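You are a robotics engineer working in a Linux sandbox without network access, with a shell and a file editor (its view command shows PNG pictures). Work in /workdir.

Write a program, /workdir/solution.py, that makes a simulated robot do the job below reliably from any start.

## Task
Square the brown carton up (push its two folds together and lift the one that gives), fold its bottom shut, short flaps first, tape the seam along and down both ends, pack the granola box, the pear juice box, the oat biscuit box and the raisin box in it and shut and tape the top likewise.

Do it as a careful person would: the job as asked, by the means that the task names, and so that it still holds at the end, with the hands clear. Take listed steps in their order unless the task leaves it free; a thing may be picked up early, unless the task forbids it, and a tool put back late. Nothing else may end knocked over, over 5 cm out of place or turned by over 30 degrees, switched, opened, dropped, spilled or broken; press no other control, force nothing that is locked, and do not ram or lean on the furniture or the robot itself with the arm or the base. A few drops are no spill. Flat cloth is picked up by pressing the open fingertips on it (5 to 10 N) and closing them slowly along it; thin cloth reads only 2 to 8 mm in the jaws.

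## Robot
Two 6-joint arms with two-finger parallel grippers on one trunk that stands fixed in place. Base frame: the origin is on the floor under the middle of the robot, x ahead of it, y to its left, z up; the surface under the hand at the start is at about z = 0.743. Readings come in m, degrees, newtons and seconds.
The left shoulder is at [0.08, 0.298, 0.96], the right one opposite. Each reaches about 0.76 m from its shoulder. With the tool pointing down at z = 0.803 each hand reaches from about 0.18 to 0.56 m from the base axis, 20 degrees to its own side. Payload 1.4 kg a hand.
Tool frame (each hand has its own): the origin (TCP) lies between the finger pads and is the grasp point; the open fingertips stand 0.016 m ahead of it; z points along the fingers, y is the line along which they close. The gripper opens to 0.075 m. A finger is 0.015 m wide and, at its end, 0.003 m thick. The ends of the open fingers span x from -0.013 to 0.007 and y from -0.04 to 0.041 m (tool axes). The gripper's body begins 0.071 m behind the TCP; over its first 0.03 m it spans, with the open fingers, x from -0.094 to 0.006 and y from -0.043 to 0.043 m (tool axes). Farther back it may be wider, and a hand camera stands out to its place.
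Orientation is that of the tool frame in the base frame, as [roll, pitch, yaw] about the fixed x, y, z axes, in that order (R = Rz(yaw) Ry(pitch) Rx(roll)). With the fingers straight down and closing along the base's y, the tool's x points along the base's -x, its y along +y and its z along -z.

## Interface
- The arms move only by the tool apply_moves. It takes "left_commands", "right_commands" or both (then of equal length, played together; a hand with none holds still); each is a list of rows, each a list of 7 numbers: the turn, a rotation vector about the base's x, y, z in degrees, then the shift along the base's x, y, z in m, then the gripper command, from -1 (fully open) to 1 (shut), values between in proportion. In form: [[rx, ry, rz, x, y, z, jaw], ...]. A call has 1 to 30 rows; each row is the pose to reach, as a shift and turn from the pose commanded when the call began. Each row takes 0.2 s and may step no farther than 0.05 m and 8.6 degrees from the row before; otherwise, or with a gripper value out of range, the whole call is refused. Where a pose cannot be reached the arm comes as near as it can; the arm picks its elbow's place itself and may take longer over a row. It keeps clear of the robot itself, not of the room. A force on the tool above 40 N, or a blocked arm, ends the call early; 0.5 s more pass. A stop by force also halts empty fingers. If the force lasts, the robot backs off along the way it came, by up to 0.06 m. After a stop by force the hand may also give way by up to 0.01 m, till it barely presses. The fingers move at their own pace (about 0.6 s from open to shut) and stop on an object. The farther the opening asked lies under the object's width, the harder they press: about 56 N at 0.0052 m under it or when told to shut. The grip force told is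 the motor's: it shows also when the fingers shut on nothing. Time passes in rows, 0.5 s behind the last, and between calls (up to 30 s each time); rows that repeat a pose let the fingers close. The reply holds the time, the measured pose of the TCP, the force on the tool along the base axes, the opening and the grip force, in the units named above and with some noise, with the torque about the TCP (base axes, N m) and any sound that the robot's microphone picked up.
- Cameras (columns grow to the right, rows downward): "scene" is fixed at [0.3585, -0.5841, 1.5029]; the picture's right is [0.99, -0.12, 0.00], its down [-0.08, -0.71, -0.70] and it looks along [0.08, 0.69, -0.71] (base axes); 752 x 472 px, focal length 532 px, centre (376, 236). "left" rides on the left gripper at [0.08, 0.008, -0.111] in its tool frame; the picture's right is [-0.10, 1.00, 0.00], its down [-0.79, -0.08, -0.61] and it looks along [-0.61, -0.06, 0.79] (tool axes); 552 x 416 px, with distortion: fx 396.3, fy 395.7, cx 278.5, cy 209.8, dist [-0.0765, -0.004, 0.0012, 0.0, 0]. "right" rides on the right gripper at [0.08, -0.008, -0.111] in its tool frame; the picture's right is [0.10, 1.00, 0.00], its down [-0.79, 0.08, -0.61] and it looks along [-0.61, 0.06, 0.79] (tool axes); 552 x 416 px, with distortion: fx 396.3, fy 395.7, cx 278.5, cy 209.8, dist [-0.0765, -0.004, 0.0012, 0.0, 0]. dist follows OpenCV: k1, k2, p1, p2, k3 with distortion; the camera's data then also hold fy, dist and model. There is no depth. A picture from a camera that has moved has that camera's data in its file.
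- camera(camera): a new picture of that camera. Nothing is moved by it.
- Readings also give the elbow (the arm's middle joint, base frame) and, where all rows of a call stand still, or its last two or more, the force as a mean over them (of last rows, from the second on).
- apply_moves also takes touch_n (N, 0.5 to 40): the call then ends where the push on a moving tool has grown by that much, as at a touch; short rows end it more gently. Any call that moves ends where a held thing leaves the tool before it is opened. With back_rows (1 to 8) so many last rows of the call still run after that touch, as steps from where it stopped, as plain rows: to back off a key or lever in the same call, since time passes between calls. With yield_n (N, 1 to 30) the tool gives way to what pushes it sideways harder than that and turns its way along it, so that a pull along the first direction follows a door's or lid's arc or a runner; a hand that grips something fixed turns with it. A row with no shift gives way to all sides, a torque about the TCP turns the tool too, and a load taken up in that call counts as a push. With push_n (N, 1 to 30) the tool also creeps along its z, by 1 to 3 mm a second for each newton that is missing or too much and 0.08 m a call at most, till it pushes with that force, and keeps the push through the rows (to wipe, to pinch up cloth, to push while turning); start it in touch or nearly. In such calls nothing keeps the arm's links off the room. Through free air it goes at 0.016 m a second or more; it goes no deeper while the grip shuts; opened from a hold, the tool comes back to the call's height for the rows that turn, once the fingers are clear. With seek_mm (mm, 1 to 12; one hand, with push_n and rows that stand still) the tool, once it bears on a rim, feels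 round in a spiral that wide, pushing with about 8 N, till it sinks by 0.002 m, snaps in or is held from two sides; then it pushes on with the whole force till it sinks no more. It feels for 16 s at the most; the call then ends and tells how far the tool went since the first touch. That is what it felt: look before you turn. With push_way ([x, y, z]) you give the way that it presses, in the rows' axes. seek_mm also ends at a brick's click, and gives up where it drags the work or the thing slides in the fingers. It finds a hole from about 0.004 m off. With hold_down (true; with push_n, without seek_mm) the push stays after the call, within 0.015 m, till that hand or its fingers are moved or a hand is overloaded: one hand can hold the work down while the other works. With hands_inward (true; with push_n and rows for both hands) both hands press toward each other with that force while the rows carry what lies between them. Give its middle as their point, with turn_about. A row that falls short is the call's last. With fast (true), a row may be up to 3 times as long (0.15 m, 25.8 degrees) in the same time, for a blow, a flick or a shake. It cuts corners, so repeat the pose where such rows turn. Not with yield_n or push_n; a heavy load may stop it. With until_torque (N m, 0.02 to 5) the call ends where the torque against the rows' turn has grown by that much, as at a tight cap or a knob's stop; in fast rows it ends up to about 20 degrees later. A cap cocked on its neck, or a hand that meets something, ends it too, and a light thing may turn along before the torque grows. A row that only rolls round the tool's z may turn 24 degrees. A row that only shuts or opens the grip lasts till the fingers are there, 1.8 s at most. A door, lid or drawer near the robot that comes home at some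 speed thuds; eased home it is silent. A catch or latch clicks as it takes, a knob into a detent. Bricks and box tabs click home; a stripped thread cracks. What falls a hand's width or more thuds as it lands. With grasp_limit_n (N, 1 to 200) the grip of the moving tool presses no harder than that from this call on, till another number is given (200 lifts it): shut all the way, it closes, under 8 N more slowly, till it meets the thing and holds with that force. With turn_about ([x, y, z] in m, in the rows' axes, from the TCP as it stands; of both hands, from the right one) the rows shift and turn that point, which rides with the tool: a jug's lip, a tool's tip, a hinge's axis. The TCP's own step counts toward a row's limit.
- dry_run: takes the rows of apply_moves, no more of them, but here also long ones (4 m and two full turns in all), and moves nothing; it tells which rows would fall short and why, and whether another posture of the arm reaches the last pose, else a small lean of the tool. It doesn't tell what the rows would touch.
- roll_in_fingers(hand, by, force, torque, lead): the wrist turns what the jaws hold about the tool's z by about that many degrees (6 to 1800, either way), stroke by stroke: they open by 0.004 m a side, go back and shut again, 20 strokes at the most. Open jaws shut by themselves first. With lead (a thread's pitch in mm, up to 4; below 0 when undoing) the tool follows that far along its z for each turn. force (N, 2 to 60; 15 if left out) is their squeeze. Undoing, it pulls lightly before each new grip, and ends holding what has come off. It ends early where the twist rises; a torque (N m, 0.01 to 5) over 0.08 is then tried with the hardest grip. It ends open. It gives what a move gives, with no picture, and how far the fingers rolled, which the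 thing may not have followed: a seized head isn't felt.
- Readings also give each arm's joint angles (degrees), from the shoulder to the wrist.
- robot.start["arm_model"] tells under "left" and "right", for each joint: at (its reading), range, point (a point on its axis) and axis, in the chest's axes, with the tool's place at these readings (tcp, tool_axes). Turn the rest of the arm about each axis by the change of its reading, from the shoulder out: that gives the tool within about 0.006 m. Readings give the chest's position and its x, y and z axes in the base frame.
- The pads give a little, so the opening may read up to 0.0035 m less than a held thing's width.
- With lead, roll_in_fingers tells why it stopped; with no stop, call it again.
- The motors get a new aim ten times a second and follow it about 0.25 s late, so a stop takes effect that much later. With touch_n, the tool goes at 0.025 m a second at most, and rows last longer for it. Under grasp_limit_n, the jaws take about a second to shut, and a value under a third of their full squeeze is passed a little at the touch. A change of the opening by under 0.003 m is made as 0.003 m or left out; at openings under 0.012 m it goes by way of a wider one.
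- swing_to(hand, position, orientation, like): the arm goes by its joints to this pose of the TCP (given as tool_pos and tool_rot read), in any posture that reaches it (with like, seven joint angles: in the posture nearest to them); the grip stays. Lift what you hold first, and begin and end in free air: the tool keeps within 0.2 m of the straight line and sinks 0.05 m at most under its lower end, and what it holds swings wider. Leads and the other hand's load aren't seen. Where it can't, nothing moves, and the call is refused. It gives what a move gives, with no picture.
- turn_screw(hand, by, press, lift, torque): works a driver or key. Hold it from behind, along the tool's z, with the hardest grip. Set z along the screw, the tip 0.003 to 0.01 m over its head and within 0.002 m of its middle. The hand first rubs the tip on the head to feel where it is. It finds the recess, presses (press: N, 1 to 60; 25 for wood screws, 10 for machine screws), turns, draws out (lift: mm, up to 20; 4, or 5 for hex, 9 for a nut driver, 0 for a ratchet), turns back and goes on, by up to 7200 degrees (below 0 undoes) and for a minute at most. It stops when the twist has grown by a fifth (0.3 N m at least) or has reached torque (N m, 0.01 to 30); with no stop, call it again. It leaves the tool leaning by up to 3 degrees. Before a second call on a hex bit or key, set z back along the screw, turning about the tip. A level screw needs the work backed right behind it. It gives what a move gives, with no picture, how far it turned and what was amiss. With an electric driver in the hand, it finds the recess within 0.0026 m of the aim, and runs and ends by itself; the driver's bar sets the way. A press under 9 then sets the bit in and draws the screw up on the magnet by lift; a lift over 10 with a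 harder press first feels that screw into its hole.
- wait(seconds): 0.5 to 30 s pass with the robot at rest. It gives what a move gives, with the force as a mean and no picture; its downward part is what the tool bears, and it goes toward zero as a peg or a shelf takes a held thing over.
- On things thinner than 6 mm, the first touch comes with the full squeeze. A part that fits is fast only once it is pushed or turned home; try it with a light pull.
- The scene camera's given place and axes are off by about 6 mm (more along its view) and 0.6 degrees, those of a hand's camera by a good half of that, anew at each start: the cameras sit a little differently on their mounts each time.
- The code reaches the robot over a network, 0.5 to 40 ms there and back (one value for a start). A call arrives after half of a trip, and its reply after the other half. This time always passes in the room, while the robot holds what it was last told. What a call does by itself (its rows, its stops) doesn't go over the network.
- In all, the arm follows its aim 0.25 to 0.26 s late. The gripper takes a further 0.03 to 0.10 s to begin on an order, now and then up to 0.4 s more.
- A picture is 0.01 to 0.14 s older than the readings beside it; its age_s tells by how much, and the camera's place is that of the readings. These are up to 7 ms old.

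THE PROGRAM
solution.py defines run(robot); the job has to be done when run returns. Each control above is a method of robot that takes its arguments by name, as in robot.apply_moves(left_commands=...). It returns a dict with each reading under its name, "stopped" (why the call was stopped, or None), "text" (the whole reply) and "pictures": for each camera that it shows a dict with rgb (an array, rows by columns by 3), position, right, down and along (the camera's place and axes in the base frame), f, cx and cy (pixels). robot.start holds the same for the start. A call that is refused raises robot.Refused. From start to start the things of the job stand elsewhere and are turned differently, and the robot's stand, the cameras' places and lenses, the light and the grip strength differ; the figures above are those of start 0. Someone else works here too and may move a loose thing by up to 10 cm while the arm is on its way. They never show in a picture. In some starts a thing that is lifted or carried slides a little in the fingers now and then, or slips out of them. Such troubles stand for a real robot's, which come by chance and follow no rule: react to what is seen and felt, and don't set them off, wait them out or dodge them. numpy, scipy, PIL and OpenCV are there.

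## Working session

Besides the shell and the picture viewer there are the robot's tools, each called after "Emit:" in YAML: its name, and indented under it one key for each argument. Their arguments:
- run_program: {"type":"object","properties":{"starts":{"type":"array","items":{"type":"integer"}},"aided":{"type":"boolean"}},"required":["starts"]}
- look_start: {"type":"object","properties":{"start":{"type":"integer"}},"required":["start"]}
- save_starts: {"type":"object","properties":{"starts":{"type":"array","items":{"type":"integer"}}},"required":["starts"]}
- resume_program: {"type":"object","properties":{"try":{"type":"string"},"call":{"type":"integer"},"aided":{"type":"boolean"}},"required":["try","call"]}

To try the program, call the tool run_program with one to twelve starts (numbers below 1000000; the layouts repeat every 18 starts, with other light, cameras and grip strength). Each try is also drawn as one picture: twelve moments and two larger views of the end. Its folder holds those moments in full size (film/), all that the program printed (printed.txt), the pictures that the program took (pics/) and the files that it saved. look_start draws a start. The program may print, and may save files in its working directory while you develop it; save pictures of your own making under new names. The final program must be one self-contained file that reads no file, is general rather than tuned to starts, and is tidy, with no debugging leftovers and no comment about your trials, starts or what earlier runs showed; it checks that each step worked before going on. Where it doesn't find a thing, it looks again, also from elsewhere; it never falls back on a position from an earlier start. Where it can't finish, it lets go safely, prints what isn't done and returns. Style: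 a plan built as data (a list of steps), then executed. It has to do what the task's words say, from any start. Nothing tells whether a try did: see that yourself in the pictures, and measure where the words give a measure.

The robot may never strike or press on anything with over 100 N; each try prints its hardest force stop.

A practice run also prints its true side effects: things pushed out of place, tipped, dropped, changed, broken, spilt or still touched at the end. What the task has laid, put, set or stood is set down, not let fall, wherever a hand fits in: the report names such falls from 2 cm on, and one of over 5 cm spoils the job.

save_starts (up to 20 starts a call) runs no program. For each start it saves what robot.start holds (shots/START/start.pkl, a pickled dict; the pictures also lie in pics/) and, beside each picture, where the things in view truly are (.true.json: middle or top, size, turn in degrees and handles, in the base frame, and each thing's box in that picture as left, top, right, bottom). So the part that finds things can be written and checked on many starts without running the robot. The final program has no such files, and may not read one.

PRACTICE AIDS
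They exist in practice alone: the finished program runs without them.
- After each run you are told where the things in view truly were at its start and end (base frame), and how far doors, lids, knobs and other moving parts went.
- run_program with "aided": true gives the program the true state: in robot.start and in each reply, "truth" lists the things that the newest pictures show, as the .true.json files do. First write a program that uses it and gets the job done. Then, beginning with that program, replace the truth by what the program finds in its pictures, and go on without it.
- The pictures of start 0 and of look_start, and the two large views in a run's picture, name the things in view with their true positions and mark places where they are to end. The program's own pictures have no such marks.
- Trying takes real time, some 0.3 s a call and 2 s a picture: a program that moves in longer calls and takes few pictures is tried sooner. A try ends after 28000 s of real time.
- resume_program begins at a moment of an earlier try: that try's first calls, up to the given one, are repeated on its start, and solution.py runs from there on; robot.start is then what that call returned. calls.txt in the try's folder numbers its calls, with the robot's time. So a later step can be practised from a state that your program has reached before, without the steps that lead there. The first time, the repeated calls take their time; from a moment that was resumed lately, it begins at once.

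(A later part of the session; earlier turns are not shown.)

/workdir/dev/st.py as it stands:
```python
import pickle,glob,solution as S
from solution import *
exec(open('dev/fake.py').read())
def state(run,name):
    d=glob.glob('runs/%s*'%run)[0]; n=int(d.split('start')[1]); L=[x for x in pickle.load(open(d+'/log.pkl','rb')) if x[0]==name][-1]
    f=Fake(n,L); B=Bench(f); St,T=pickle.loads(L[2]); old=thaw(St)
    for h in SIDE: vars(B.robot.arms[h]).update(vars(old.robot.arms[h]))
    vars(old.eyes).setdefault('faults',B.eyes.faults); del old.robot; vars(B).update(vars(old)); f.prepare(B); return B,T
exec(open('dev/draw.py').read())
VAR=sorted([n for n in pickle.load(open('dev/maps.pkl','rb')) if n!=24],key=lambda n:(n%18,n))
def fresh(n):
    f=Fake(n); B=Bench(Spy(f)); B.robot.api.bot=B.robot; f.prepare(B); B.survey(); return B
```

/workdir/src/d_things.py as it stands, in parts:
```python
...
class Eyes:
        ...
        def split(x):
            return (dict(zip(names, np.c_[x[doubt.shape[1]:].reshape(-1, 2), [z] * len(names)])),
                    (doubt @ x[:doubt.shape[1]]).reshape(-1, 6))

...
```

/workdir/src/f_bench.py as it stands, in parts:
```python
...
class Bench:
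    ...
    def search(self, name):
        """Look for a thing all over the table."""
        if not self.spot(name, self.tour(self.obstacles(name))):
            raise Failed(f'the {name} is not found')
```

```bash
cd /workdir; cat dev/slip.py; for r in 086 087 090 092 093; do python3 dev/slip.py $r; done 2>&1 | cut -c1-200
```

```text
exec(open('dev/st.py').read())
import re,sys,io,contextlib
with contextlib.redirect_stdout(io.StringIO()): B=fresh(0)
B.things={}
SEE=r'see#\d+ t=(\d+) \[\s*(\S+)\s+(\S+?)\s*\] yaw (\S+) skew (\S+) n(\S+) f(\S+) l(\S+) r(\S+) sup.*err \[\s*(\S+)\s+(\S+)\s+\S+\s*\] (\S+) wall (\S+)'
for d in sorted(sum((glob.glob('runs/%s*'%k) for k in sys.argv[1:]),[])):
    L=open(d+'/out.txt').read().split('\n'); mk='start'; last=None; pend=None; k=0
    for l in L:
        if l.startswith('== mark') and l.split()[2] in NAMES: mk=l.split()[2]; k=0
        if m:=re.search(r'plan_shift.*-> \((\S+) (\S+) (\S+)\)',l): pend=[float(x) for x in m.groups()]
        if 'see#' in l:
            m=re.search(SEE,l)
            try: now=[float(x) for x in m.groups()]
            except: now=None
            if pend and last and now and mk not in('survey','square') and k<2:
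                k+=1; based=NAMES.index(mk)>=5
                c=Carton(vec(*last[1:3],B.z),last[3],0.,last[4],based and mk!='tape').folded(near=last[5],far=last[6],left=last[7],right=last[8]); g=replace(c,place=vec(*pend[:2],B.z),yaw=pend[2])
                sp,st=two_tip_hold(B,[c.toward(g,s,s) for s in np.linspace(0,1,5)],90)
                tr=lambda v:replace(c,place=vec(v[1]-v[9]/1000,v[2]-v[10]/1000,B.z),yaw=v[3]-v[11]); a,b=tr(last),tr(now); o=[]
                for h,s in SIDE.items():
                    sl=((b.at(0,s*.122,0)-g.at(0,s*.122,0))@g.R[:,0]-(a.at(0,s*.122,0)-c.at(0,s*.122,0))@c.R[:,0])*1000
                    o.append('%s slip %3.0f ny %5.2f>%5.2f xz %5.2f'%(h[0],sl,(st[0][h].force@st[0][h].R)[1],(st[-1][h].force@st[-1][h].R)[1],st[0][h].R[2,0]))
                print(d[5:].replace('start',''),mk,'yaw %.0f>%.0f got %.0f wall %.0f>%.0f'%(c.yaw,g.yaw,b.yaw,last[12],now[12]),'|',' | '.join(o),'' if sp>.005 else '(other bearing)')
            last=now; pend=None
086_0 shorts yaw 18>37 got 38 wall 89>89 | l slip  -1 ny -0.64>-0.64 xz  0.00 | r slip   3 ny  0.75> 0.86 xz -0.51 
086_0 shorts yaw 38>48 got 49 wall 89>89 | l slip   0 ny -0.64>-0.64 xz -0.00 | r slip   4 ny  0.89> 0.89 xz -0.88 
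086_0 tape yaw 50>50 got 52 wall 90>90 | l slip  -8 ny -0.64>-0.64 xz  0.00 | r slip  -4 ny  0.98> 0.98 xz -0.75 (other bearing)
086_0 tape yaw 52>34 got 36 wall 90>90 | l slip -18 ny  0.64> 0.64 xz  0.00 | r slip  -9 ny  0.89> 0.74 xz -0.88 (other bearing)
086_0 flip yaw -4>-40 got -40 wall 90>90 | l slip  -1 ny -0.48>-0.65 xz -0.49 | r slip  -1 ny  0.64> 0.64 xz -0.00 
086_0 pack4 yaw -41>0 got -3 wall 90>90 | l slip -40 ny -0.62>-0.46 xz -0.73 | r slip -53 ny  0.48> 0.58 xz  0.49 
086_0 pack4 yaw -3>0 got -2 wall 90>90 | l slip -24 ny -0.64>-0.64 xz  0.00 | r slip -32 ny  0.64> 0.64 xz  0.00 
086_0 shorts2 yaw 11>35 got 35 wall 92>92 | l slip   1 ny -0.64>-0.64 xz -0.00 | r slip   1 ny  0.77> 0.77 xz -0.83 
086_0 shorts2 yaw 35>43 got 42 wall 92>92 | l slip   3 ny -0.64>-0.65 xz  0.00 | r slip  -1 ny -0.77>-0.80 xz  0.83 
086_12 shorts yaw 23>32 got 31 wall 88>88 | l slip   3 ny -0.64>-0.64 xz  0.00 | r slip  -1 ny  0.77> 0.77 xz -0.83 
086_12 shorts yaw 32>38 got 36 wall 88>88 | l slip   4 ny -0.64>-0.64 xz  0.00 | r slip  -1 ny -0.77>-0.80 xz  0.83 
086_12 tape yaw 47>47 got 49 wall 90>90 | l slip  -8 ny  0.64> 0.64 xz  0.00 | r slip   0 ny  0.92> 0.92 xz -0.72 
086_12 tape yaw 49>32 got 36 wall 90>90 | l slip -19 ny -0.64>-0.64 xz  0.00 | r slip  -2 ny -0.77>-0.60 xz  0.83 
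086_12 flip yaw -3>-40 got -37 wall 90>90 | l slip  29 ny -0.62>-0.62 xz -0.73 | r slip  42 ny  0.64> 0.64 xz  0.00 
086_12 flip yaw -37>-40 got -38 wall 90>90 | l slip  -4 ny -0.62>-0.63 xz -0.73 | r slip   4 ny  0.64> 0.64 xz -0.00 
086_12 pack4 yaw -39>0 got -2 wall 90>90 | l slip -48 ny -0.62>-0.45 xz -0.73 | r slip -57 ny  0.64> 0.64 xz  0.00 
086_12 pack4 yaw -2>0 got -1 wall 90>90 | l slip  -1 ny -0.64>-0.64 xz -0.00 | r slip  -5 ny  0.64> 0.64 xz -0.00 
086_16 stand yaw -6>0 got 1 wall 89>88 | l slip  -6 ny -0.64>-0.64 xz -0.00 | r slip  -1 ny  0.62> 0.62 xz -0.73 
086_16 shorts yaw 1>31 got 31 wall 91>91 | l slip  -5 ny -0.64>-0.64 xz  0.00 | r slip  -5 ny  0.48> 0.77 xz -0.49 
086_16 shorts yaw 31>37 got 36 wall 91>91 | l slip   2 ny  0.64> 0.64 xz -0.00 | r slip  -2 ny  0.77> 0.82 xz -0.83 
086_16 longs yaw 40>45 got 11 wall 90>90 | l slip -10 ny -0.64>-0.64 xz  0.00 | r slip -146 ny -0.84>-0.86 xz  0.64 
086_16 longs yaw 12>35 got 35 wall 90>90 | l slip  -6 ny -0.64>-0.64 xz -0.00 | r slip  -2 ny -0.77>-0.77 xz  0.83 
086_6 stand yaw 16>0 got -2 wall 89>91 | l slip   3 ny -0.64>-0.64 xz -0.00 | r slip  -2 ny  0.64> 0.64 xz -0.00 
086_6 shorts yaw -3>30 got 30 wall 90>90 | l slip  -3 ny -0.64>-0.64 xz  0.00 | r slip  -3 ny  0.77> 0.77 xz -0.83 
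086_6 shorts yaw 30>36 got 36 wall 90>90 | l slip   1 ny  0.64> 0.64 xz  0.00 | r slip   1 ny  0.77> 0.82 xz -0.83 
086_6 longs yaw 43>48 got 50 wall 90>90 | l slip  -8 ny -0.64>-0.64 xz -0.00 | r slip   0 ny  0.89> 0.89 xz -0.88 
086_8 shorts yaw -1>31 got 21 wall 88>88 | l slip 131 ny -0.64>-0.64 xz -0.00 | r slip  88 ny  0.48> 0.79 xz -0.49 
086_8 shorts yaw 21>30 got 31 wall 88>88 | l slip  -2 ny -0.64>-0.64 xz -0.00 | r slip   2 ny  0.77> 0.77 xz -0.83 
086_8 tape yaw 41>41 got 42 wall 90>90 | l slip  -7 ny -0.64>-0.64 xz  0.00 | r slip  -3 ny  0.92> 0.92 xz -0.72 
086_8 tape yaw 42>0 got 1 wall 90>90 | l slip  -6 ny -0.64>-0.64 xz  0.00 | r slip  -2 ny  0.77> 0.43 xz -0.83 
086_8 flip yaw -7>-30 got -30 wall 90>90 | l slip  -2 ny -0.42>-0.55 xz -0.00 | r slip  -2 ny  0.64> 0.64 xz -0.00 
086_8 pack4 yaw -29>0 got -2 wall 90>90 | l slip   6 ny -0.62>-0.42 xz -0.73 | r slip  -2 ny  0.64> 0.64 xz -0.00 
086_8 shorts2 yaw -15>26 got 23 wall 90>90 | l slip  11 ny -0.64>-0.64 xz -0.00 | r slip  -6 ny  0.42> 0.73 xz -0.00 
086_8 shorts2 yaw 23>32 got 29 wall 90>90 | l slip   9 ny -0.64>-0.64 xz  0.00 | r slip  -3 ny  0.77> 0.77 xz -0.83 
086_9 shorts yaw 10>35 got 34 wall 88>88 | l slip   7 ny -0.64>-0.64 xz  0.00 | r slip   3 ny  0.84> 0.84 xz -0.64 
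086_9 shorts yaw 34>48 got 50 wall 88>88 | l slip  -3 ny -0.64>-0.65 xz -0.00 | r slip   6 ny  0.77> 0.88 xz -0.83 
086_9 tape yaw 41>41 got 46 wall 90>90 | l slip -18 ny  0.64> 0.64 xz -0.00 | r slip   3 ny  0.92> 0.92 xz -0.72 
086_9 tape yaw 46>30 got 33 wall 90>90 | l slip  -9 ny -0.64>-0.64 xz  0.00 | r slip   4 ny -0.77>-0.61 xz  0.83 
086_9 flip yaw -4>-40 got -36 wall 90>90 | l slip  -9 ny -0.48>-0.65 xz -0.49 | r slip   9 ny  0.64> 0.64 xz -0.00 
086_9 flip yaw -36>-60 got -59 wall 90>90 | l slip  -4 ny -0.62>-0.85 xz -0.73 | r slip   1 ny  0.67> 0.80 xz  0.29 
086_9 pack4 yaw -57>0 got -4 wall 90>90 | l slip  15 ny -0.92>-0.64 xz -0.72 | r slip   3 ny  0.75> 0.73 xz  0.51 
086_9 shorts2 yaw 19>38 got 35 wall 92>92 | l slip  11 ny -0.64>-0.64 xz  0.00 | r slip  -2 ny  0.62> 0.80 xz -0.73 
090_11 stand yaw 12>0 got 9 wall 85>81 | l slip   1 ny -0.64>-0.64 xz -0.00 | r slip  39 ny  0.64> 0.64 xz -0.00 
090_11 shorts yaw 9>46 got 43 wall 90>90 | l slip  23 ny -0.64>-0.64 xz  0.00 | r slip  10 ny  0.77> 0.77 xz -0.83 
090_12 stand yaw 19>0 got 14 wall 85>78 | l slip   5 ny -0.64>-0.64 xz  0.00 | r slip  64 ny  0.62> 0.46 xz -0.73 
090_12 stand yaw 14>0 got 11 wall 78>78 | l slip  -6 ny -0.64>-0.64 xz  0.00 | r slip  41 ny  0.62> 0.49 xz -0.73 
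090_12 shorts yaw 16>46 got 46 wall 88>88 | l slip   3 ny -0.64>-0.64 xz -0.00 | r slip   3 ny  0.62> 0.89 xz -0.73 
090_12 tape yaw 46>0 got 1 wall 90>90 | l slip  -4 ny -0.64>-0.64 xz  0.00 | r slip   0 ny  0.92> 0.67 xz -0.72 
090_12 tape yaw -0>0 got -0 wall 90>90 | l slip  -2 ny -0.64>-0.64 xz  0.00 | r slip   2 ny  0.48> 0.48 xz -0.49 
090_12 flip yaw -4>-40 got -38 wall 90>90 | l slip  20 ny -0.48>-0.65 xz -0.49 | r slip  33 ny  0.64> 0.64 xz -0.00 
090_12 flip yaw -38>-40 got -39 wall 90>90 | l slip  -5 ny -0.62>-0.64 xz -0.73 | r slip  -1 ny  0.64> 0.64 xz -0.00 
090_12 pack4 yaw -39>0 got -1 wall 90>90 | l slip -10 ny -0.62>-0.45 xz -0.73 | r slip -14 ny  0.64> 0.64 xz  0.00 
090_12 shorts2 yaw -2>29 got 28 wall 90>90 | l slip   3 ny -0.64>-0.64 xz -0.00 | r slip  -1 ny  0.48> 0.78 xz -0.49 
090_12 shorts2 yaw 28>40 got 38 wall 90>90 | l slip   7 ny -0.64>-0.64 xz  0.00 | r slip  -1 ny  0.77> 0.82 xz -0.83 
090_16 stand yaw -3>0 got 6 wall 88>84 | l slip -13 ny -0.64>-0.64 xz  0.00 | r slip  12 ny  0.64> 0.64 xz  0.00 
090_16 shorts yaw 8>46 got 45 wall 88>88 | l slip   3 ny -0.64>-0.64 xz -0.00 | r slip  -1 ny  0.89> 0.89 xz -0.88 
090_16 tape yaw 44>0 got 1 wall 90>90 | l slip   0 ny -0.64>-0.64 xz  0.00 | r slip   5 ny  0.92> 0.68 xz -0.72 
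090_16 tape yaw 6>0 got 1 wall 90>90 | l slip  -2 ny -0.64>-0.64 xz  0.00 | r slip   3 ny  0.64> 0.64 xz  0.00 
090_16 flip yaw 6>-40 got -36 wall 90>90 | l slip  -3 ny -0.48>-0.63 xz  0.49 | r slip  14 ny  0.42> 0.55 xz  0.00 
090_4 stand yaw 12>0 got 10 wall 87>80 | l slip  -1 ny -0.64>-0.64 xz -0.00 | r slip  42 ny  0.62> 0.51 xz -0.73 
090_4 shorts yaw 12>46 got 45 wall 89>89 | l slip   5 ny -0.64>-0.64 xz -0.00 | r slip   0 ny  0.89> 0.89 xz -0.88 
090_4 longs yaw 53>46 got 49 wall 90>90 | l slip  -9 ny -0.64>-0.64 xz  0.00 | r slip   4 ny  0.98> 0.96 xz -0.75 (other bearing)
090_6 shorts yaw 11>46 got 45 wall 90>90 | l slip   0 ny -0.64>-0.64 xz -0.00 | r slip   0 ny  0.89> 0.89 xz -0.88 
090_6 tape yaw 44>0 got 0 wall 90>90 | l slip  -2 ny -0.64>-0.64 xz  0.00 | r slip  -2 ny  0.92> 0.68 xz -0.72 
090_6 tape yaw 4>0 got -1 wall 90>90 | l slip  -1 ny -0.64>-0.64 xz  0.00 | r slip  -5 ny  0.64> 0.64 xz -0.00 
090_6 flip yaw 1>-40 got -39 wall 90>90 | l slip  -3 ny -0.62>-0.62 xz -0.73 | r slip   2 ny  0.64> 0.64 xz -0.00 
090_6 pack4 yaw -36>0 got -3 wall 90>90 | l slip -46 ny -0.62>-0.43 xz -0.73 | r slip -59 ny  0.64> 0.64 xz -0.00 
090_6 pack4 yaw -2>0 got -1 wall 90>90 | l slip  -6 ny -0.64>-0.64 xz -0.00 | r slip  -6 ny  0.64> 0.64 xz -0.00 
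090_6 shorts2 yaw -4>46 got 44 wall 90>90 | l slip   2 ny -0.64>-0.64 xz  0.00 | r slip  -2 ny  0.62> 0.85 xz -0.73 
092_16 shorts yaw 8>46 got 45 wall 89>89 | l slip   1 ny -0.64>-0.64 xz -0.00 | r slip  -3 ny  0.89> 0.89 xz -0.88 
092_16 tape yaw 49>0 got -0 wall 90>90 | l slip  -0 ny -0.64>-0.64 xz  0.00 | r slip  -0 ny  0.92> 0.66 xz -0.72 
092_16 flip yaw -3>-40 got -39 wall 90>90 | l slip  -5 ny -0.62>-0.62 xz -0.73 | r slip  -1 ny  0.64> 0.64 xz  0.00 
092_16 pack4 yaw -40>0 got -5 wall 90>90 | l slip -16 ny -0.62>-0.45 xz -0.73 | r slip -33 ny  0.48> 0.57 xz  0.49 
092_16 pack4 yaw -5>0 got -1 wall 90>90 | l slip  -8 ny -0.64>-0.64 xz  0.00 | r slip -12 ny  0.64> 0.64 xz -0.00 
092_16 shorts2 yaw 3>46 got 41 wall 90>90 | l slip   3 ny -0.64>-0.64 xz -0.00 | r slip -18 ny  0.48> 0.88 xz -0.49 (other bearing)
092_19 stand yaw 8>0 got 2 wall 88>88 | l slip  -2 ny -0.64>-0.64 xz -0.00 | r slip   6 ny  0.48> 0.46 xz -0.49 
092_19 shorts yaw -0>46 got 45 wall 90>90 | l slip   3 ny -0.64>-0.64 xz  0.00 | r slip  -1 ny  0.75> 0.89 xz -0.51 
092_19 longs yaw 55>46 got 43 wall 90>90 | l slip   4 ny  0.64> 0.64 xz -0.00 | r slip  -9 ny  0.98> 0.95 xz -0.75 (other bearing)
092_19 tape yaw 44>0 got 0 wall 90>90 | l slip  -3 ny -0.64>-0.64 xz  0.00 | r slip  -3 ny  0.92> 0.68 xz -0.72 
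092_19 flip yaw -2>-40 got -38 wall 90>90 | l slip  -9 ny -0.62>-0.62 xz -0.73 | r slip  -0 ny  0.64> 0.64 xz -0.00 
092_19 pack4 yaw -40>0 got -2 wall 90>90 | l slip  27 ny -0.62>-0.45 xz -0.73 | r slip  19 ny  0.48> 0.57 xz  0.49 
092_21 stand yaw 12>0 got 11 wall 88>80 | l slip  -0 ny -0.64>-0.64 xz -0.00 | r slip  42 ny  0.48> 0.43 xz -0.49 
092_21 stand yaw 11>0 got 14 wall 80>78 | l slip -14 ny -0.64>-0.65 xz -0.00 | r slip  45 ny  0.48> 0.43 xz -0.49 
092_3 stand yaw 8>0 got 7 wall 88>83 | l slip  -6 ny -0.64>-0.64 xz -0.00 | r slip  23 ny  0.62> 0.54 xz -0.73 
092_3 stand yaw 6>0 got 12 wall 83>80 | l slip  -6 ny -0.64>-0.65 xz  0.00 | r slip  41 ny  0.48> 0.45 xz -0.49 
092_58 stand yaw 12>0 got 9 wall 88>81 | l slip  -2 ny -0.64>-0.64 xz -0.00 | r slip  37 ny  0.48> 0.43 xz -0.49 
092_58 shorts yaw 11>46 got 45 wall 88>88 | l slip   6 ny -0.64>-0.64 xz -0.00 | r slip   1 ny  0.89> 0.89 xz -0.88 
092_58 tape yaw 46>0 got 1 wall 90>90 | l slip  -6 ny -0.64>-0.64 xz  0.00 | r slip  -2 ny  0.92> 0.67 xz -0.72 
092_58 flip yaw -2>-40 got -39 wall 90>90 | l slip  -4 ny -0.62>-0.62 xz -0.73 | r slip   0 ny  0.64> 0.64 xz -0.00 
092_58 pack4 yaw -38>0 got -1 wall 90>90 | l slip -67 ny -0.62>-0.44 xz -0.73 | r slip -71 ny  0.48> 0.55 xz  0.49 
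092_58 pack4 yaw -1>0 got 0 wall 90>90 | l slip  -1 ny -0.64>-0.64 xz -0.00 | r slip  -1 ny  0.64> 0.64 xz -0.00 
092_58 shorts2 yaw 1>46 got 44 wall 90>90 | l slip  -1 ny -0.64>-0.64 xz  0.00 | r slip  -9 ny  0.48> 0.89 xz -0.49 
093_19 shorts yaw 1>45 got 45 wall 89>89 | l slip   1 ny -0.64>-0.64 xz  0.00 | r slip   1 ny  0.75> 0.88 xz -0.51 
093_19 tape yaw 52>0 got 0 wall 90>90 | l slip  -1 ny -0.64>-0.64 xz -0.00 | r slip  -6 ny  0.92> 0.65 xz -0.72 
093_19 flip yaw -3>-40 got -39 wall 90>90 | l slip  -7 ny -0.62>-0.62 xz -0.73 | r slip  -3 ny  0.64> 0.64 xz  0.00 
093_19 pack4 yaw -39>-0 got -4 wall 90>90 | l slip  -6 ny -0.62>-0.45 xz -0.73 | r slip -23 ny  0.48> 0.56 xz  0.49 
093_19 shorts2 yaw -3>36 got 35 wall 90>90 | l slip   4 ny -0.67>-0.67 xz  0.29 | r slip  -1 ny  0.67> 0.78 xz -0.29 
093_21 shorts yaw 5>46 got 46 wall 90>90 | l slip   3 ny -0.64>-0.64 xz  0.00 | r slip  -1 ny  0.48> 0.86 xz -0.49 
093_21 tape yaw 47>0 got 0 wall 90>90 | l slip  -3 ny -0.64>-0.64 xz -0.00 | r slip  -7 ny  0.92> 0.67 xz -0.72 
093_21 flip yaw -3>-40 got -39 wall 90>90 | l slip  -3 ny -0.62>-0.62 xz -0.73 | r slip   1 ny  0.64> 0.64 xz  0.00 
093_23 stand yaw 4>-4 got 17 wall 81>70 | l slip -29 ny -0.64>-0.65 xz  0.00 | r slip  54 ny  0.48> 0.44 xz -0.49 
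093_23 stand yaw 20>-3 got 4 wall 84>79 | l slip  -0 ny -0.64>-0.64 xz -0.00 | r slip  30 ny  0.62> 0.44 xz -0.73 
093_23 shorts yaw 7>45 got 44 wall 89>89 | l slip   4 ny -0.64>-0.64 xz -0.00 | r slip  -1 ny  0.89> 0.89 xz -0.88 
093_23 tape yaw 48>0 got 0 wall 90>90 | l slip   3 ny -0.64>-0.64 xz -0.00 | r slip  -1 ny  0.92> 0.66 xz -0.72 
093_23 flip yaw 5>-40 got -39 wall 90>90 | l slip  -5 ny -0.48>-0.62 xz  0.49 | r slip  -1 ny  0.64> 0.64 xz -0.00 
093_29 shorts yaw 8>45 got 45 wall 89>89 | l slip   4 ny -0.64>-0.64 xz -0.00 | r slip   4 ny  0.89> 0.89 xz -0.88 
093_29 tape yaw 51>0 got 1 wall 90>90 | l slip  -3 ny -0.64>-0.64 xz  0.00 | r slip   2 ny  0.92> 0.65 xz -0.72 
093_29 flip yaw -0>-40 got -39 wall 90>90 | l slip   4 ny -0.62>-0.62 xz -0.73 | r slip   9 ny  0.64> 0.64 xz -0.00 
093_29 pack4 yaw -39>0 got -4 wall 90>90 | l slip -49 ny -0.62>-0.45 xz -0.73 | r slip -66 ny  0.64> 0.64 xz  0.00 
093_29 pack4 yaw -4>0 got -1 wall 90>90 | l slip -17 ny -0.64>-0.64 xz  0.00 | r slip -21 ny  0.64> 0.64 xz -0.00 
093_29 shorts2 yaw 2>46 got 45 wall 90>90 | l slip   4 ny -0.64>-0.64 xz -0.00 | r slip  -1 ny  0.62> 0.83 xz -0.73 
093_3 stand yaw 6>-2 got 7 wall 86>81 | l slip  -6 ny -0.64>-0.65 xz  0.00 | r slip  32 ny  0.48> 0.44 xz -0.49 
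093_3 stand yaw 6>-4 got 11 wall 81>78 | l slip  -8 ny -0.64>-0.65 xz  0.00 | r slip  51 ny  0.48> 0.43 xz -0.49 
093_3 shorts yaw 9>45 got 46 wall 88>88 | l slip   1 ny -0.64>-0.64 xz  0.00 | r slip   1 ny  0.89> 0.89 xz -0.88 
093_3 tape yaw 49>-10 got -8 wall 90>90 | l slip  -4 ny -0.42>-0.61 xz  0.00 | r slip   0 ny  0.92> 0.64 xz -0.72 
093_3 tape yaw -11>0 got 1 wall 90>90 | l slip  -0 ny -0.48>-0.43 xz -0.49 | r slip  -0 ny  0.64> 0.65 xz -0.00 
093_3 flip yaw -0>-40 got -39 wall 90>90 | l slip  -4 ny -0.48>-0.57 xz  0.49 | r slip  -4 ny  0.42> 0.52 xz -0.00 
093_3 pack4 yaw -38>0 got -6 wall 90>90 | l slip -62 ny -0.62>-0.44 xz -0.73 | r slip -87 ny  0.62> 0.44 xz  0.73 
093_3 pack4 yaw -6>-0 got 0 wall 90>90 | l slip  -3 ny -0.64>-0.64 xz -0.00 | r slip  -3 ny  0.64> 0.64 xz -0.00 
093_3 shorts2 yaw 3>46 got 44 wall 90>90 | l slip  -1 ny -0.64>-0.64 xz -0.00 | r slip -13 ny  0.62> 0.83 xz -0.73 
093_4 shorts yaw 8>45 got 45 wall 88>88 | l slip   0 ny -0.64>-0.64 xz -0.00 | r slip  -4 ny  0.89> 0.89 xz -0.88 
093_4 tape yaw 48>0 got 0 wall 90>90 | l slip  -1 ny -0.64>-0.64 xz -0.00 | r slip  -1 ny  0.92> 0.66 xz -0.72 
093_4 flip yaw -4>-40 got -39 wall 90>90 | l slip  -3 ny -0.48>-0.65 xz -0.49 | r slip   2 ny  0.64> 0.64 xz -0.00 
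093_4 pack4 yaw -38>0 got -3 wall 90>90 | l slip -54 ny -0.62>-0.44 xz -0.73 | r slip -67 ny  0.48> 0.55 xz  0.49 
093_4 pack4 yaw -3>0 got -2 wall 90>90 | l slip -37 ny -0.64>-0.64 xz  0.00 | r slip -45 ny  0.64> 0.64 xz  0.00 
093_4 shorts2 yaw 0>46 got 45 wall 90>90 | l slip   2 ny -0.64>-0.64 xz  0.00 | r slip  -6 ny  0.62> 0.84 xz -0.73 
```

```bash
cd /workdir && cat src/d_things.py
```

```text
# ---------------------------------------------------------------- the things and how they look

LENGTH, WIDTH, HEIGHT, FLAP = 0.244, 0.174, 0.101, 0.085     # the carton, between its creases
CARD = 0.0035
TABLE_SIZE = vec(0.7, 1.2, 0.2)
FLAT, GUN, LEAFLET = 'flat carton', 'tape gun', 'leaflet'
BOXES = ['granola box', 'pear juice box', 'oat biscuit box', 'raisin box']
SIZE = {'granola box': vec(0.095, 0.055, 0.036), 'pear juice box': vec(0.09, 0.05, 0.036),
        'oat biscuit box': vec(0.10, 0.052, 0.03), 'raisin box': vec(0.07, 0.048, 0.024),
        FLAT: vec(0.41, 0.27, 0.013), GUN: vec(0.307, 0.125, 0.058), LEAFLET: vec(0.42, 0.193, 0.265)}
# Parts of the gun as it lies on its side: x runs from the handle to the head, y toward the roll.
HANDLE, HANDLE_SIZE = vec(-0.09, -0.0185, 0.029), vec(0.125, 0.022, 0.026)
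ROLL, ROLL_RADIUS, HUB_RADIUS = vec(0.032, 0.0075, 0.029), 0.055, 0.037
ROLLER, ROLLER_RADIUS = vec(0.141, -0.05, 0.029), 0.0125
# Lowest and highest tones, measured from the tone of the table.
COLOUR = {'table': [(-0.45, -0.06, -0.075), (0.3, 0.075, 0.1)],
          'card': [(-1.9, 0.08, 0.05), (0.0, 0.36, 0.5)],
          FLAT: [(-0.85, 0.11, 0.12), (-0.1, 0.27, 0.38)],
          GUN: [(-2, 0.29, -0.16), (0.3, 2, 0.15)],
          'granola box': [(-2, 0.2, 0.66), (0.3, 0.6, 2)],
          'pear juice box': [(-2, -1, 0.1), (0.3, -0.16, 2)],
          'oat biscuit box': [(-2, -1, -1), (0.3, -0.15, -0.32)],
          'raisin box': [(-2, 0.22, -1.2), (0.3, 1.2, -0.24)]}


def looks_like(name, tones):
    low, high = COLOUR[name]
    return np.all((tones > low) & (tones < high), axis=-1)


def cuboid(block):
    """The top and the four sides of a block."""
    x, y, z = (block.R * block.size).T
    low = block.centre - (x + y + z) / 2
    return np.array([panel(low + z, x, y), panel(low, x, z), panel(low, y, z), panel(low + y, x, z), panel(low + x, y, z)])


def rim(centre, radius):
    """A level circle, made of narrow panels."""
    corners = [centre + 1.01 * radius * Rz(a)[:, 0] for a in np.linspace(0, 360, 17)]
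    return np.array([panel(a, b - a, 0.0005 * np.cross(UP, unit(b - a))) for a, b in zip(corners, corners[1:])])


@dataclass
class Thing:
    """Something that lies on the table; place is the middle of its underside."""
    name: str
    place: np.ndarray
    yaw: float

    def at(self, local):
        return self.place + local @ Rz(self.yaw).T

    def blocks(self):
        size, R = SIZE[self.name], Rz(self.yaw)
        if self.name == GUN:
            return [Block(self.at(HANDLE), R, HANDLE_SIZE), Block(self.at(ROLL), R, vec(0.1, 0.1, 0.058)),
                    Block(self.at(ROLLER + vec(-0.025, 0.015, 0)), R, vec(0.075, 0.055, 0.058))]
        if self.name == LEAFLET:
            return [Block(self.at(vec(0, -0.02, 0.13)), R @ Rx(-30), vec(0.42, 0.01, 0.305)),
                    Block(self.at(vec(0, 0.04, 0.07)), R, vec(0.36, 0.11, 0.14))]
        return [Block(self.at(UP * size / 2), R, size)]

    def panels(self):
        if self.name == FLAT:
            return self.at(np.array([panel(vec(-0.205, -0.132, 0.007), vec(0.166, 0, 0.005), 0.264 * EY),
                                     panel(vec(-0.033, -0.1355, 0.013), 0.236 * EX, 0.271 * EY)]))
        if self.name == LEAFLET:
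            return self.at(panel(vec(-0.21, -0.0965, 0.003), 0.42 * EX, vec(0, 0.153, 0.26)))[None]
        if self.name == GUN:
            rims = [rim(self.at(ROLL + 0.025 * UP), radius) for radius in (ROLL_RADIUS, HUB_RADIUS)]
            return np.concatenate([cuboid(self.blocks()[0]), *rims])
        return cuboid(self.blocks()[0])

    def covers(self, points, margin=0.0):
        """Which points of the plan lie on the thing's coloured parts."""
        local = ((points - self.place) @ Rz(self.yaw))[..., :2]
        if self.name == GUN:
            return (np.all(np.abs(local - HANDLE[:2]) < HANDLE_SIZE[:2] / 2 + 0.005 + margin, axis=-1)
                    | (np.linalg.norm(local - ROLL[:2], axis=-1) < HUB_RADIUS + margin))
        return np.all(np.abs(local) < SIZE[self.name][:2] / 2 + margin, axis=-1)


CELL = 0.005
GRID = np.stack(np.meshgrid(np.arange(-0.1, 1.15, CELL), np.arange(-1.0, 0.9, CELL), 0.0, indexing='ij'), axis=-1)[:, :, 0]


def top_view(views, name, z):
    """For each cell of the plan at height z, the share of the views that see a colour there, and their number."""
    cells = GRID + z * UP
    votes, count = np.zeros((2, *GRID.shape[:2]), np.float32)
    for view in views:
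        shown = view.shows(cells)
        votes += shown * looks_like(name, sample(view.tones, view.project(cells)))
        count += shown
    return votes / np.maximum(count, 1), count


def best_overlay(name, inside, around, z, yaws):
    """The thing laid where its outline best separates the map `inside` from the map `around`."""
    half = int(np.linalg.norm(SIZE[name][:2]) / 2 / CELL) + 6
    local = GRID[:2 * half + 1, :2 * half + 1] - GRID[half, half]
    results = []
    for yaw in yaws:
        thing = Thing(name, ZERO, yaw)
        body = thing.covers(local)
        border = thing.covers(local, 0.025) & ~body
        score = (cv2.filter2D(inside, -1, np.float32(body / body.sum() - 0.5 * border / border.sum()))
                 + cv2.filter2D(around, -1, np.float32(0.5 * border / border.sum() - 0.5 * body / body.sum())))
        results.append((score.max(), Thing(name, GRID.reshape(-1, 3)[score.argmax()] + z * UP, yaw)))
    return max(results, key=lambda result: result[0])


def gun_overlay(views, z):
    return best_overlay(GUN, top_view(views, GUN, z + 0.047)[0], top_view(views, 'table', z + 0.047)[0], z, range(0, 360, 6))


def table_top(evidence, z):
    """The table's outline, laid where it holds the most evidence of being table."""
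    marks, results = np.arange(-1.5, 1.5, 0.01), []
    for yaw in range(-50, 51):
        plan = np.histogram2d(*(GRID.reshape(-1, 3) @ Rz(yaw)).T[:2], marks, weights=evidence.ravel())[0]
        held = cv2.blur(plan, [round(100 * side) for side in TABLE_SIZE[1::-1]])
        middle = vec(*marks[list(np.unravel_index(held.argmax(), held.shape))], z - TABLE_SIZE[2] / 2)
        results.append((held.max(), Block(Rz(yaw) @ middle, Rz(yaw), TABLE_SIZE)))
    return max(results, key=lambda result: result[0])[1]


def patches(view, name, z):
    """Patches of a box's colour that lie on the table: (area, pixel, whether all of it is in view), largest first."""
    mask = cv2.morphologyEx(np.uint8(looks_like(name, view.tones)) * view.free, cv2.MORPH_OPEN, np.ones((2, 2)))
    count, labels = cv2.connectedComponents(cv2.dilate(mask, np.ones((11, 11))))
    found, table = [], looks_like('table', view.tones)
    for label in np.argsort(-np.bincount(labels[mask > 0], minlength=count))[:min(count - 1, 6)]:
        hull = cv2.convexHull(np.argwhere((labels == label) & (mask > 0))[:, ::-1])[:, 0]
        ground = view.at_height(hull, z)
        area = cv2.contourArea(np.float32(ground[:, :2]))
        ring = ground.mean(axis=0) + np.array([Rz(a)[:, 0] for a in range(0, 360, 10)]) * 0.085
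        on_table = sample(np.uint8(table), view.project(ring)[None])[0][view.shows(ring)]
        if 0.0006 < area < 0.016 and on_table.sum() > 0.25 * len(on_table) and ground[:, 0].mean() < 0.95:
            whole = view.shows(view.at_height(hull + 3 * np.sign(hull - hull.mean(axis=0)), z)).all()
            found.append((area, (hull.min(axis=0) + hull.max(axis=0)) / 2, whole))
    return sorted(found, key=lambda patch: -patch[0])


# Standard deviations of a camera's faults: the turn and the shift of its mount, and the offsets of its arm's joints.
FAULTS = {'scene': np.repeat((0.45, 0.0045, 0, 0), 3),
          **dict.fromkeys(SIDE, np.r_[np.repeat((0.25, 0.003), 3), 0.45, 0.8, 0.5, 3, 1.5, 3])}


class Eyes:
    """The three cameras, with what has been learnt of their colour cast and their faults."""

    def __init__(self):
        self.white = {camera: np.zeros(3, np.float32) for camera in FAULTS}
        self.faults = dict.fromkeys(FAULTS, np.r_[np.zeros(6), SAG])

    def adjust(self, view):
        view.place, view.axes = view.given
        view.correct(view.error_from(self.faults[view.camera]))

    def doubt(self, views, shared=0.0):
        """Each view's pose is a little off on its own; `shared` adds a share of the faults that a camera has in all views."""
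        own = [np.repeat((0.7, 0.003) if view.camera in SIDE else (0.15, 0.002), 3) for view in views]
        columns = [np.diag(np.concatenate(own)) * (0.4 if shared else 1)]
        for camera, faults in self.faults.items() if shared else ():
            errors = np.array([[view.error_from(faults + nudge) if view.camera == camera else np.zeros(6) for view in views]
                               for nudge in (0, *np.diag(FAULTS[camera]) / 10)])
            columns.append(10 * shared * (errors[1:] - errors[0]).reshape(12, -1).T)
        return np.hstack(columns)

    def learn_faults(self, views, errors, shared):
        """Put down to the cameras' faults what the errors of their views have in common."""
        unknown = np.linalg.pinv(self.doubt(views, shared)) @ errors.ravel()
        for camera, share in zip(FAULTS, unknown[errors.size:].reshape(-1, 12)):
            self.faults[camera] = self.faults[camera] + shared * FAULTS[camera] * share
        for view in views:
            self.adjust(view)

    def learn_white(self, views, z):
        cells = GRID[80:170:2, 100:260:2].reshape(-1, 3) + z * UP
        for camera in self.white:
            tones = np.vstack([sample(view.tones, view.project(cells)[None])[0][view.shows(cells)]
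                               for view in views if view.camera == camera])
            if len(tones) > 100:
                low, high = np.percentile(tones[:, 0], (78, 96))
                self.white[camera] = np.median(tones[(tones[:, 0] >= low) & (tones[:, 0] <= high)], axis=0)
        for view in views:
            view.tones -= self.white[view.camera]

    def align_on_boxes(self, views, z):
        """Rough places of the boxes, and rough errors of the views, from the middles of their colours."""
        sightings = [(i, name, *found[0][1:]) for i, view in enumerate(views) for name in BOXES
                     if (found := patches(view, name, z + 0.02))]
        names = [name for name in BOXES if any(s[1] == name for s in sightings)]
        first = [np.median([views[i].at_height(pixel, z + 0.02)[:2] for i, n, pixel, _ in sightings if n == name], axis=0)
                 for name in names]
        doubt = self.doubt(views, 1.0)

        def split(x):
            return (dict(zip(names, np.c_[x[doubt.shape[1]:].reshape(-1, 2), [z] * len(names)])),
                    (doubt @ x[:doubt.shape[1]]).reshape(-1, 6))

        def misses(x):
            places, errors = split(x)
            off = np.array([(views[i].project(places[name] + 0.02 * UP, errors[i]) - pixel) / (4 if whole else 20)
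                            for i, name, pixel, whole in sightings]).ravel()
            return np.r_[off / (1 + off ** 2 / 4) ** 0.35, x[:doubt.shape[1]]]

        start = np.r_[np.zeros(doubt.shape[1]), np.ravel(first)]
        return split(optimize.least_squares(misses, start, x_scale='jac', max_nfev=15).x)

    def fit_things(self, views, things, spread=(0.01, 4.0), rise=0.001, shared=0.0):
        """Things moved to where their edges are seen; they rise or sink together."""
        def moved(x):
            return [Thing(t.name, t.place + vec(dx, dy, x[0]), t.yaw + turn)
                    for t, (dx, dy, turn) in zip(things, x[1:].reshape(-1, 3))]

        fit = fit_model(views, lambda x: np.concatenate([t.panels() for t in moved(x)]), np.zeros(1 + 3 * len(things)),
                        [rise] + [spread[0], spread[0], spread[1]] * len(things), self.doubt(views, shared),
                        lambda tones: ~looks_like('table', np.maximum(tones, (-0.4, -9, -9))))
        return moved(fit.values), fit

    def best_of(self, views, guesses, spread):
        results = [self.fit_things(views, [guess], spread) for guess in guesses]
        things, fit = max(results, key=lambda result: result[1].evidence * result[1].support)
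        return things[0], fit

    def locate(self, views, name, z, *guesses):
        """A box or the gun, found by its colour and fitted by its edges; None where it is not seen."""
        if name == GUN:
            guesses += gun_overlay(views, z)[1:]
        else:
            seen = [view.at_height(pixel, z + 0.02) for view in views for _, pixel, _ in patches(view, name, z + 0.02)[:2]]
            places = [p for i, p in enumerate(seen) if all(norm(p - earlier) > 0.012 for earlier in seen[:i])]
            guesses += tuple(Thing(name, p - 0.02 * UP, yaw) for p in places for yaw in range(0, 180, 30))
        if guesses:
            thing, fit = self.best_of(views, guesses, (0.008, 8))
            print('   locate', name, len(guesses), round(fit.support, 2), round(fit.evidence))
            if fit.support > 0.57 and fit.evidence > 5:
                return thing
        return None

    def survey(self, views, z):
        """Everything on the table, and the table's outline; learns the cameras' errors on the way."""
        self.learn_white(views, z)
        places, rough = self.align_on_boxes(views, z)
        self.learn_faults(views, rough, 1.0)
        for shared in (0.6, 0.4):
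            things = []
            for name, place in places.items():
                if near := sorted((v for v in views if v.shows(place)), key=lambda v: norm(v.place - place))[:4]:
                    guesses = [Thing(name, place * LEVEL + z * UP, yaw) for yaw in range(0, 180, 30)]
                    things.append(self.best_of(near, guesses, (0.008, 10))[0])
            card, bare = top_view(views, FLAT, z + 0.01)[0], top_view(views, 'table', z)[0]
            score, flat = best_overlay(FLAT, card, bare, z, range(-160, 20, 4))
            if score > 0.5:
                things.append(self.best_of(views, [flat, replace(flat, yaw=flat.yaw + 180)], (0.01, 3))[0])
            if not things:
                return {}, None
            things, fit = self.fit_things(views, things, (0.008, 3), 0.008, shared)
            self.learn_faults(views, fit.errors, shared)
            z = things[0].place[2]
        bare, seen = top_view(views, 'table', z)
        score, gun = gun_overlay(views, z)
        if score > 0.58:
            things.append(self.best_of(views, [gun], (0.008, 5))[0])
        known = np.any([thing.covers(GRID, 0.0 if thing.name == FLAT else 0.03) for thing in things], axis=0)
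        table = table_top(np.where(known, 0.3, (2 * bare - 1) * np.minimum(seen, 2) / 2), z)
        strange = np.float32((1 - bare) * (seen > 0) * ~known * (table.distance(GRID + table.centre * UP) < -0.015))
        score, leaflet = best_overlay(LEAFLET, strange, bare, z, heading(table.R[:, 0]) - vec(82, 90, 98))
        if score > 0.2:
            guesses = [replace(leaflet, place=leaflet.at(vec(x, y, 0))) for x in (-0.06, 0, 0.06) for y in (-0.04, 0)]
            things.append(self.best_of(views, guesses, (0.02, 5))[0])
        return {thing.name: thing for thing in things}, table
```

```bash
cd /workdir; python3 - <<'E'
import glob,re
for d in sorted(glob.glob('runs/0[789]*')):
    try: L=open(d+'/out.txt').read().split('\n')
    except: continue
    last='';picks=0
    for i,l in enumerate(L):
        if '> pick_up' in l: picks+=1
        if l.startswith('  > p') or l.startswith('   roll'): last=l.strip()[:50]
        if l.startswith('   !!') and 'held thing left' in l and any('have stopped' in x for x in L[i:i+6]): print(d[5:],l.split()[1],re.search(r'row \d+',l)[0],'picks',picks,'|',last,'thud' in l)
        if 'has been moved' in l or 'askew' in l or 'does not sit' in l: print(d[5:],'  ',l[:80],picks)
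E
```

```text
075_start2    square the carton up: the granola box has been moved 1
079_start17    pack a box: the raisin box has been moved 12
079_start17    tape the top: the tape gun has been moved 15
080_start17    tape the bottom: the tape gun hangs askew 2
080_start17    tape the bottom: the tape gun hangs askew 3
080_start17    tape the bottom: the tape gun hangs askew 4
080_start17    tape the bottom: the tape gun hangs askew 5
080_start17    tape the bottom: the tape gun hangs askew 7
082_start2    square the carton up: the granola box has been moved 1
086_start12    pack a box: the raisin box has been moved 6
086_start3    square the carton up: the raisin box has been moved 1
087_start3    square the carton up: the raisin box has been moved 1
087_start3    square the carton up: the oat biscuit box does not sit in the jaws 2
089_start3    square the carton up: the raisin box has been moved 3
090_start16    tape the bottom: the tape gun has been moved 8
090_start16    pack a box: the oat biscuit box does not sit in the jaws 14
090_start3    square the carton up: the raisin box has been moved 2
090_start3    square the carton up: the raisin box has been moved 2
090_start3    square the carton up: the raisin box has been moved 2
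090_start3    square the carton up: the raisin box has been moved 3
090_start3    square the carton up: the raisin box has been moved 4
090_start3    square the carton up: the raisin box has been moved 4
090_start3    square the carton up: the raisin box has been moved 5
090_start3    square the carton up: the raisin box has been moved 6
092_start16 501.5 row 9 picks 4 | > put_down (0.40 -0.52 20) True
092_start19    tape the bottom: the tape gun has been moved 4
092_start19    turn the carton over: the granola box has been moved 8
093_start19 605.4 row 28 picks 4 | > put_down (0.31 -0.70 361) True
093_start23    pack a box: the raisin box has been moved 7
093_start23    pack a box: the oat biscuit box has been moved 9
093_start29 1216.8 row 6 picks 10 | > pick_up tape gun (0.40 -0.51 80) off -0.065 dip  False
093_start4    pack a box: the pear juice box does not sit in the jaws 7
093_start4    pack a box: the pear juice box has been moved 8
093_start4    pack a box: the pear juice box has been moved 9
093_start4 853.4 row 5 picks 12 | > pick_up oat biscuit box (0.70 0.17 -41) off -0.0 False
```

```bash
cd /workdir && grep -c . /dev/null; grep -H "held thing left" runs/0[789]*/out.txt | grep '!!' | sed -E 's/runs.(.*)_start([0-9]+).out.txt: *!! ([0-9.]+).*(row [0-9]+ \(\w+).*(thud|$)/\1_\2 \3 \4 \5/' | cut -c1-60 | head -30; grep -B8 -A14 "501.5 apply" runs/092_start16/out.txt | cut -c1-210; grep -B3 -A8 "605.4 apply" runs/093_start19/out.txt | cut -c1-150
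```

```text
0
079_17 1524.1 row 1 (right 
086_12 997.0 row 4 (right 
086_12 999.7 row 2 (right 
086_12 1003.8 row 8 (left 
086_12 1010.6 row 10 (right 
086_8 876.0 row 3 (left 
086_8 884.4 row 15 (right 
089_3 67.1 row 5 (left 
090_4 262.8 row 4 (right 
runs/090_start4/out.txt:   !! 264.2 swing_to ['stopped (left
090_4 411.7 row 6 (right 
090_6 599.2 row 5 (left 
092_16 501.5 row 9 (right 
093_19 605.4 row 28 (right 
093_29 1216.8 row 6 (right 
093_4 853.4 row 5 (left 
   roll (0.64, 0, 0, -26, 7) miss [0 6 0] felt [ 0  0 -3] trim [-2  5  0] moved [-2 -1  0] 0 gun [-12   6   3]   rip
   roll (1, 0.02, 90, -52, 5.5) miss [ -9 -15   3] felt [ 0  0 -3] trim [-2  1  0] moved [-3 -2  0] 1 gun [-8 13 -3]   rip rip
   roll (1, 0.04, 90, -52, 5.5) miss [ 1 -7  5] felt [ 0 -9 -3] trim [ 4  0 -2] moved [-1 -2  0] 1 gun [-8 13 -2]   rip
   roll (1, 0.059, 90, -52, 5.5) miss [ 4 -3  2] felt [  0 -13  -3] trim [ 3  0 -5] moved [-2 -3  0] 1 gun [-8 13 -2]  
   roll (1, 0.035, 90, -52, 5.5) miss [ 0 -3 -8] felt [  0 -15  -3] trim [ 1  0 -6] moved [-2 -3  0] 1 gun [-9 13 -3]  
   roll (1, 0.008, 90, -52, 5.5) miss [-1 -2 -6] felt [  0 -16  -3] trim [ 0  0 -2] moved [-2 -3  0] 1 gun [-10  14  -3]   rip
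  > put_down (0.40 -0.52 20)
   !! 498.5 apply_moves ['heard: snap']
   !! 501.5 apply_moves ['heard: thud', 'stopped in row 9 (right hand): the held thing left the tool; the commanded pose is now the measured one']
tape the bottom: the arms have stopped: stopped in row 9 (right hand): the held thing left the tool; the commanded pose is now the measured one
== mark fail1 503.0 cpu 41
   locate tape gun 2 0.82 165
   spot tape gun gran 2,1,1 | pear 1,2,0 | oat  1,2,-1 | rais 8,-2,1 | tape 4,5,1 | leaf 32,-21,1 | z 1
   see#170 t=541 [ 0.419 -0.151] yaw 46 skew 0 n70 f77 l90 r90 sup 0.58/128 | err [ 3.  3. -0.] -0 wall 89.8 bb=90 bt=2 fb=90 lb=90 rb=90
== mark rec1 540.6 cpu 43
  > choose_station (0.42 -0.15 46) -> (0.42 -0.15 46) spare 0.021 
  > drag tape gun (0.58 -0.54 79) -> (0.52 -0.50 79) right z [ 0.6  -0.24 -0.77] nx -0.06
   locate tape gun 2 0.81 57
   spot tape gun gran 2,1,1 | pear 1,2,0 | oat  1,2,-1 | rais 8,-2,1 | tape 2,4,0 | leaf 32,-21,1 | z 1
   locate tape gun 2 0.79 50
   spot tape gun gran 2,1,1 | pear 1,2,0 | oat  1,2,-1 | rais 8,-2,1 | tape 2,4,1 | leaf 32,-21,1 | z 1
  > drag tape gun (0.54 -0.50 91) -> (0.48 -0.49 91) right z [ 0.6  -0.22 -0.77] nx -0.06
   locate tape gun 2 0.77 60
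   roll (1, 0.008, 90, -52, 5.5) miss [ 0 -2 -6] felt [  0 -16  -2] trim [3 0 3] moved [-2 -6  2] 1 gun [-11  12  -3]   rip
  > put_down (0.31 -0.70 361)
   !! 599.3 apply_moves ['heard: snap']
   !! 605.4 apply_moves ['heard: thud', 'stopped in row 28 (right hand): the held thing left the tool; the commanded pose is now the measured one']
tape the bottom: the arms have stopped: stopped in row 28 (right hand): the held thing left the tool; the commanded pose is now the measured one
== mark fail2 606.8 cpu 37
   locate tape gun 2 0.82 94
   spot True tape 6,-6,1 | z -1
   see#210 t=651 [ 0.403 -0.157] yaw 48 skew 1 n102 f89 l89 r91 sup 0.56/99 | err [ 2.  2. -2.] -0 wall 89.9 bb=90 fb=90 lb=90 rb=90
== mark rec2 650.9 cpu 40
  > choose_station (0.40 -0.16 48) -> (0.40 -0.16 48) spare 0.018 
  > pick_up tape gun (0.33 -0.76 318) off -0.080 dip 80
```

```bash
cd /workdir && python3 - <<'E'
import glob,re
for d in sorted(glob.glob('runs/09*')):
    try: L=open(d+'/out.txt').read().split('\n')
    except: continue
    g=[]
    for i,l in enumerate(L):
        if l.startswith('   roll'):
            m=re.search(r'gun (\[.*?\])',l)
            if m: g.append(m[1])
        if '> put_down' in l and g:
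            print(d[5:],g[0],g[len(g)//2],g[-1],'DROP' if any('held thing' in x for x in L[i:i+4]) else ''); g=[]
E
grep -B2 -A3 "411.7 apply" runs/090_start4/out.txt | cut -c1-150;  grep -B2 -A2 "599.2 apply" runs/090_start6/out.txt | cut -c1-150; grep -B2 -A2 "67.1 apply" runs/089_start3/out.txt | cut -c1-150
```

```text
090_start11 [ -3 -17  -6] [ -3 -13  -7] [ -6 -13 -13] 
090_start12 [-17  -1   5] [-14   5  11] [-14  14   1] 
090_start12 [-15  -2   7] [-12   5  13] [-13  13   3] 
090_start16 [ -1 -11  -6] [  0 -12  -7] [  0 -10  -4] 
090_start16 [  7  -6 -12] [10 -1 -9] [ 7 -4 -8] 
090_start16 [ -3 -13  -3] [-6 -5 -9] [ -5  -1 -19] 
090_start4 [-7 -4  1] [-8  1  2] [-6  7 -4] 
090_start4 [-5  1 -6] [-6  2 -6] [-6  1 -8] 
090_start4 [-7 -3 -1] [-7  2  0] [-7  5 -5] 
090_start4 [-3 -3 -1] [-4  2  1] [-3  6 -5] 
090_start4 [-7 -3 -2] [-6  3  0] [-6  5 -5] 
090_start4 [-3 -2 -2] [-3  2  0] [-3  5 -5] 
090_start4 [-2 -3 -1] [-2  2  1] [-1  6 -5] 
090_start6 [-7  1 -2] [-10   5   0] [-14   8  -6] 
090_start6 [-7  0 -1] [-9  4  0] [-13   7  -5] 
092_start16 [-9  0  4] [-11   6   4] [-10  14  -3] DROP
092_start16 [-8  1  3] [-10   6   2] [-9 13 -4] 
092_start16 [-6  2  2] [-5  5  1] [-6 11 -6] 
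092_start19 [20 -3 10] [20  6  9] [22 13  3] 
092_start19 [-11  -1   6] [-12   6   4] [-11  11  -2] 
092_start58 [-11   0   1] [-11   4   3] [-9  9 -2] 
092_start58 [-6  2 -2] [-6  3  0] [-3  6 -4] 
093_start19 [-13  -2   8] [-13   6   3] [-12  11  -3] 
093_start19 [-11   0   4] [-12   6   3] [-11  12  -3] DROP
093_start19 [-10  -2   9] [-10   7   9] [-8 15  0] 
093_start19 [-9 -2  9] [-10   6   8] [-7 16  0] 
093_start19 [-9 -3  9] [-11   4   8] [-9 12  0] 
093_start21 [-10  -2   1] [-11   3   4] [-11  10   0] 
093_start23 [-7  0  2] [-9  6  0] [-8  9 -8] 
093_start29 [-2 -1  0] [-2  3  2] [ 0 10 -4] 
093_start29 [-9 -2  3] [-9  2  2] [-7 10 -2] 
093_start3 [-10  -3   2] [-12   4   5] [-11   9   0] 
093_start3 [-9 -2  2] [-10   3   4] [-10   7  -1] 
093_start4 [-9 -2 -1] [-8  2  2] [-6  8 -3] 
093_start4 [-8 -1 -2] [-7  1  0] [-7  5 -3] 
   locate tape gun 2 0.79 66
   spot tape gun gran -0,-3,-0 | pear 3,-2,0 | oat  1,-7,-0 | rais 6,-7,-3 | tape 0,0,-1 | leaf 1,-9,-1 | z 0
   !! 411.7 apply_moves ['stopped in row 6 (right hand): the held thing left the tool; the commanded pose is now the measured one']
tape the bottom: the arms stopped short: stopped in row 6 (right hand): the held thing left the tool; the commanded pose is now the measured one
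== mark fail1 413.1 cpu 27
   locate tape gun 2 0.79 231
   locate pear juice box 7 0.9 26
   spot pear juice box gran -0,-1,1 | pear -2,5,0 | oat  0,6,-0 | rais -1,4,-0 | tape -1,1,2 | leaf 1,0,-0 | z -4
   !! 599.2 apply_moves ['stopped in row 5 (left hand): the held thing left the tool; the commanded pose is now the measured one']
pack a box: the arms stopped short: stopped in row 5 (left hand): the held thing left the tool; the commanded pose is now the measured one
== mark fail1 600.6 cpu 39
   locate granola box 7 0.77 31
   spot granola box gran -5,-20,1 | pear 4,-3,-1 | oat  8,2,-1 | rais 3,-4,3 | tape 3,-5,1 | leaf -4,-8,0 | z -6
   !! 67.1 apply_moves ['stopped in row 5 (left hand): the held thing left the tool; the commanded pose is now the measured one']
square the carton up: the arms stopped short: stopped in row 5 (left hand): the held thing left the tool; the commanded pose is now the measured one
== mark fail1 68.5 cpu 16
```

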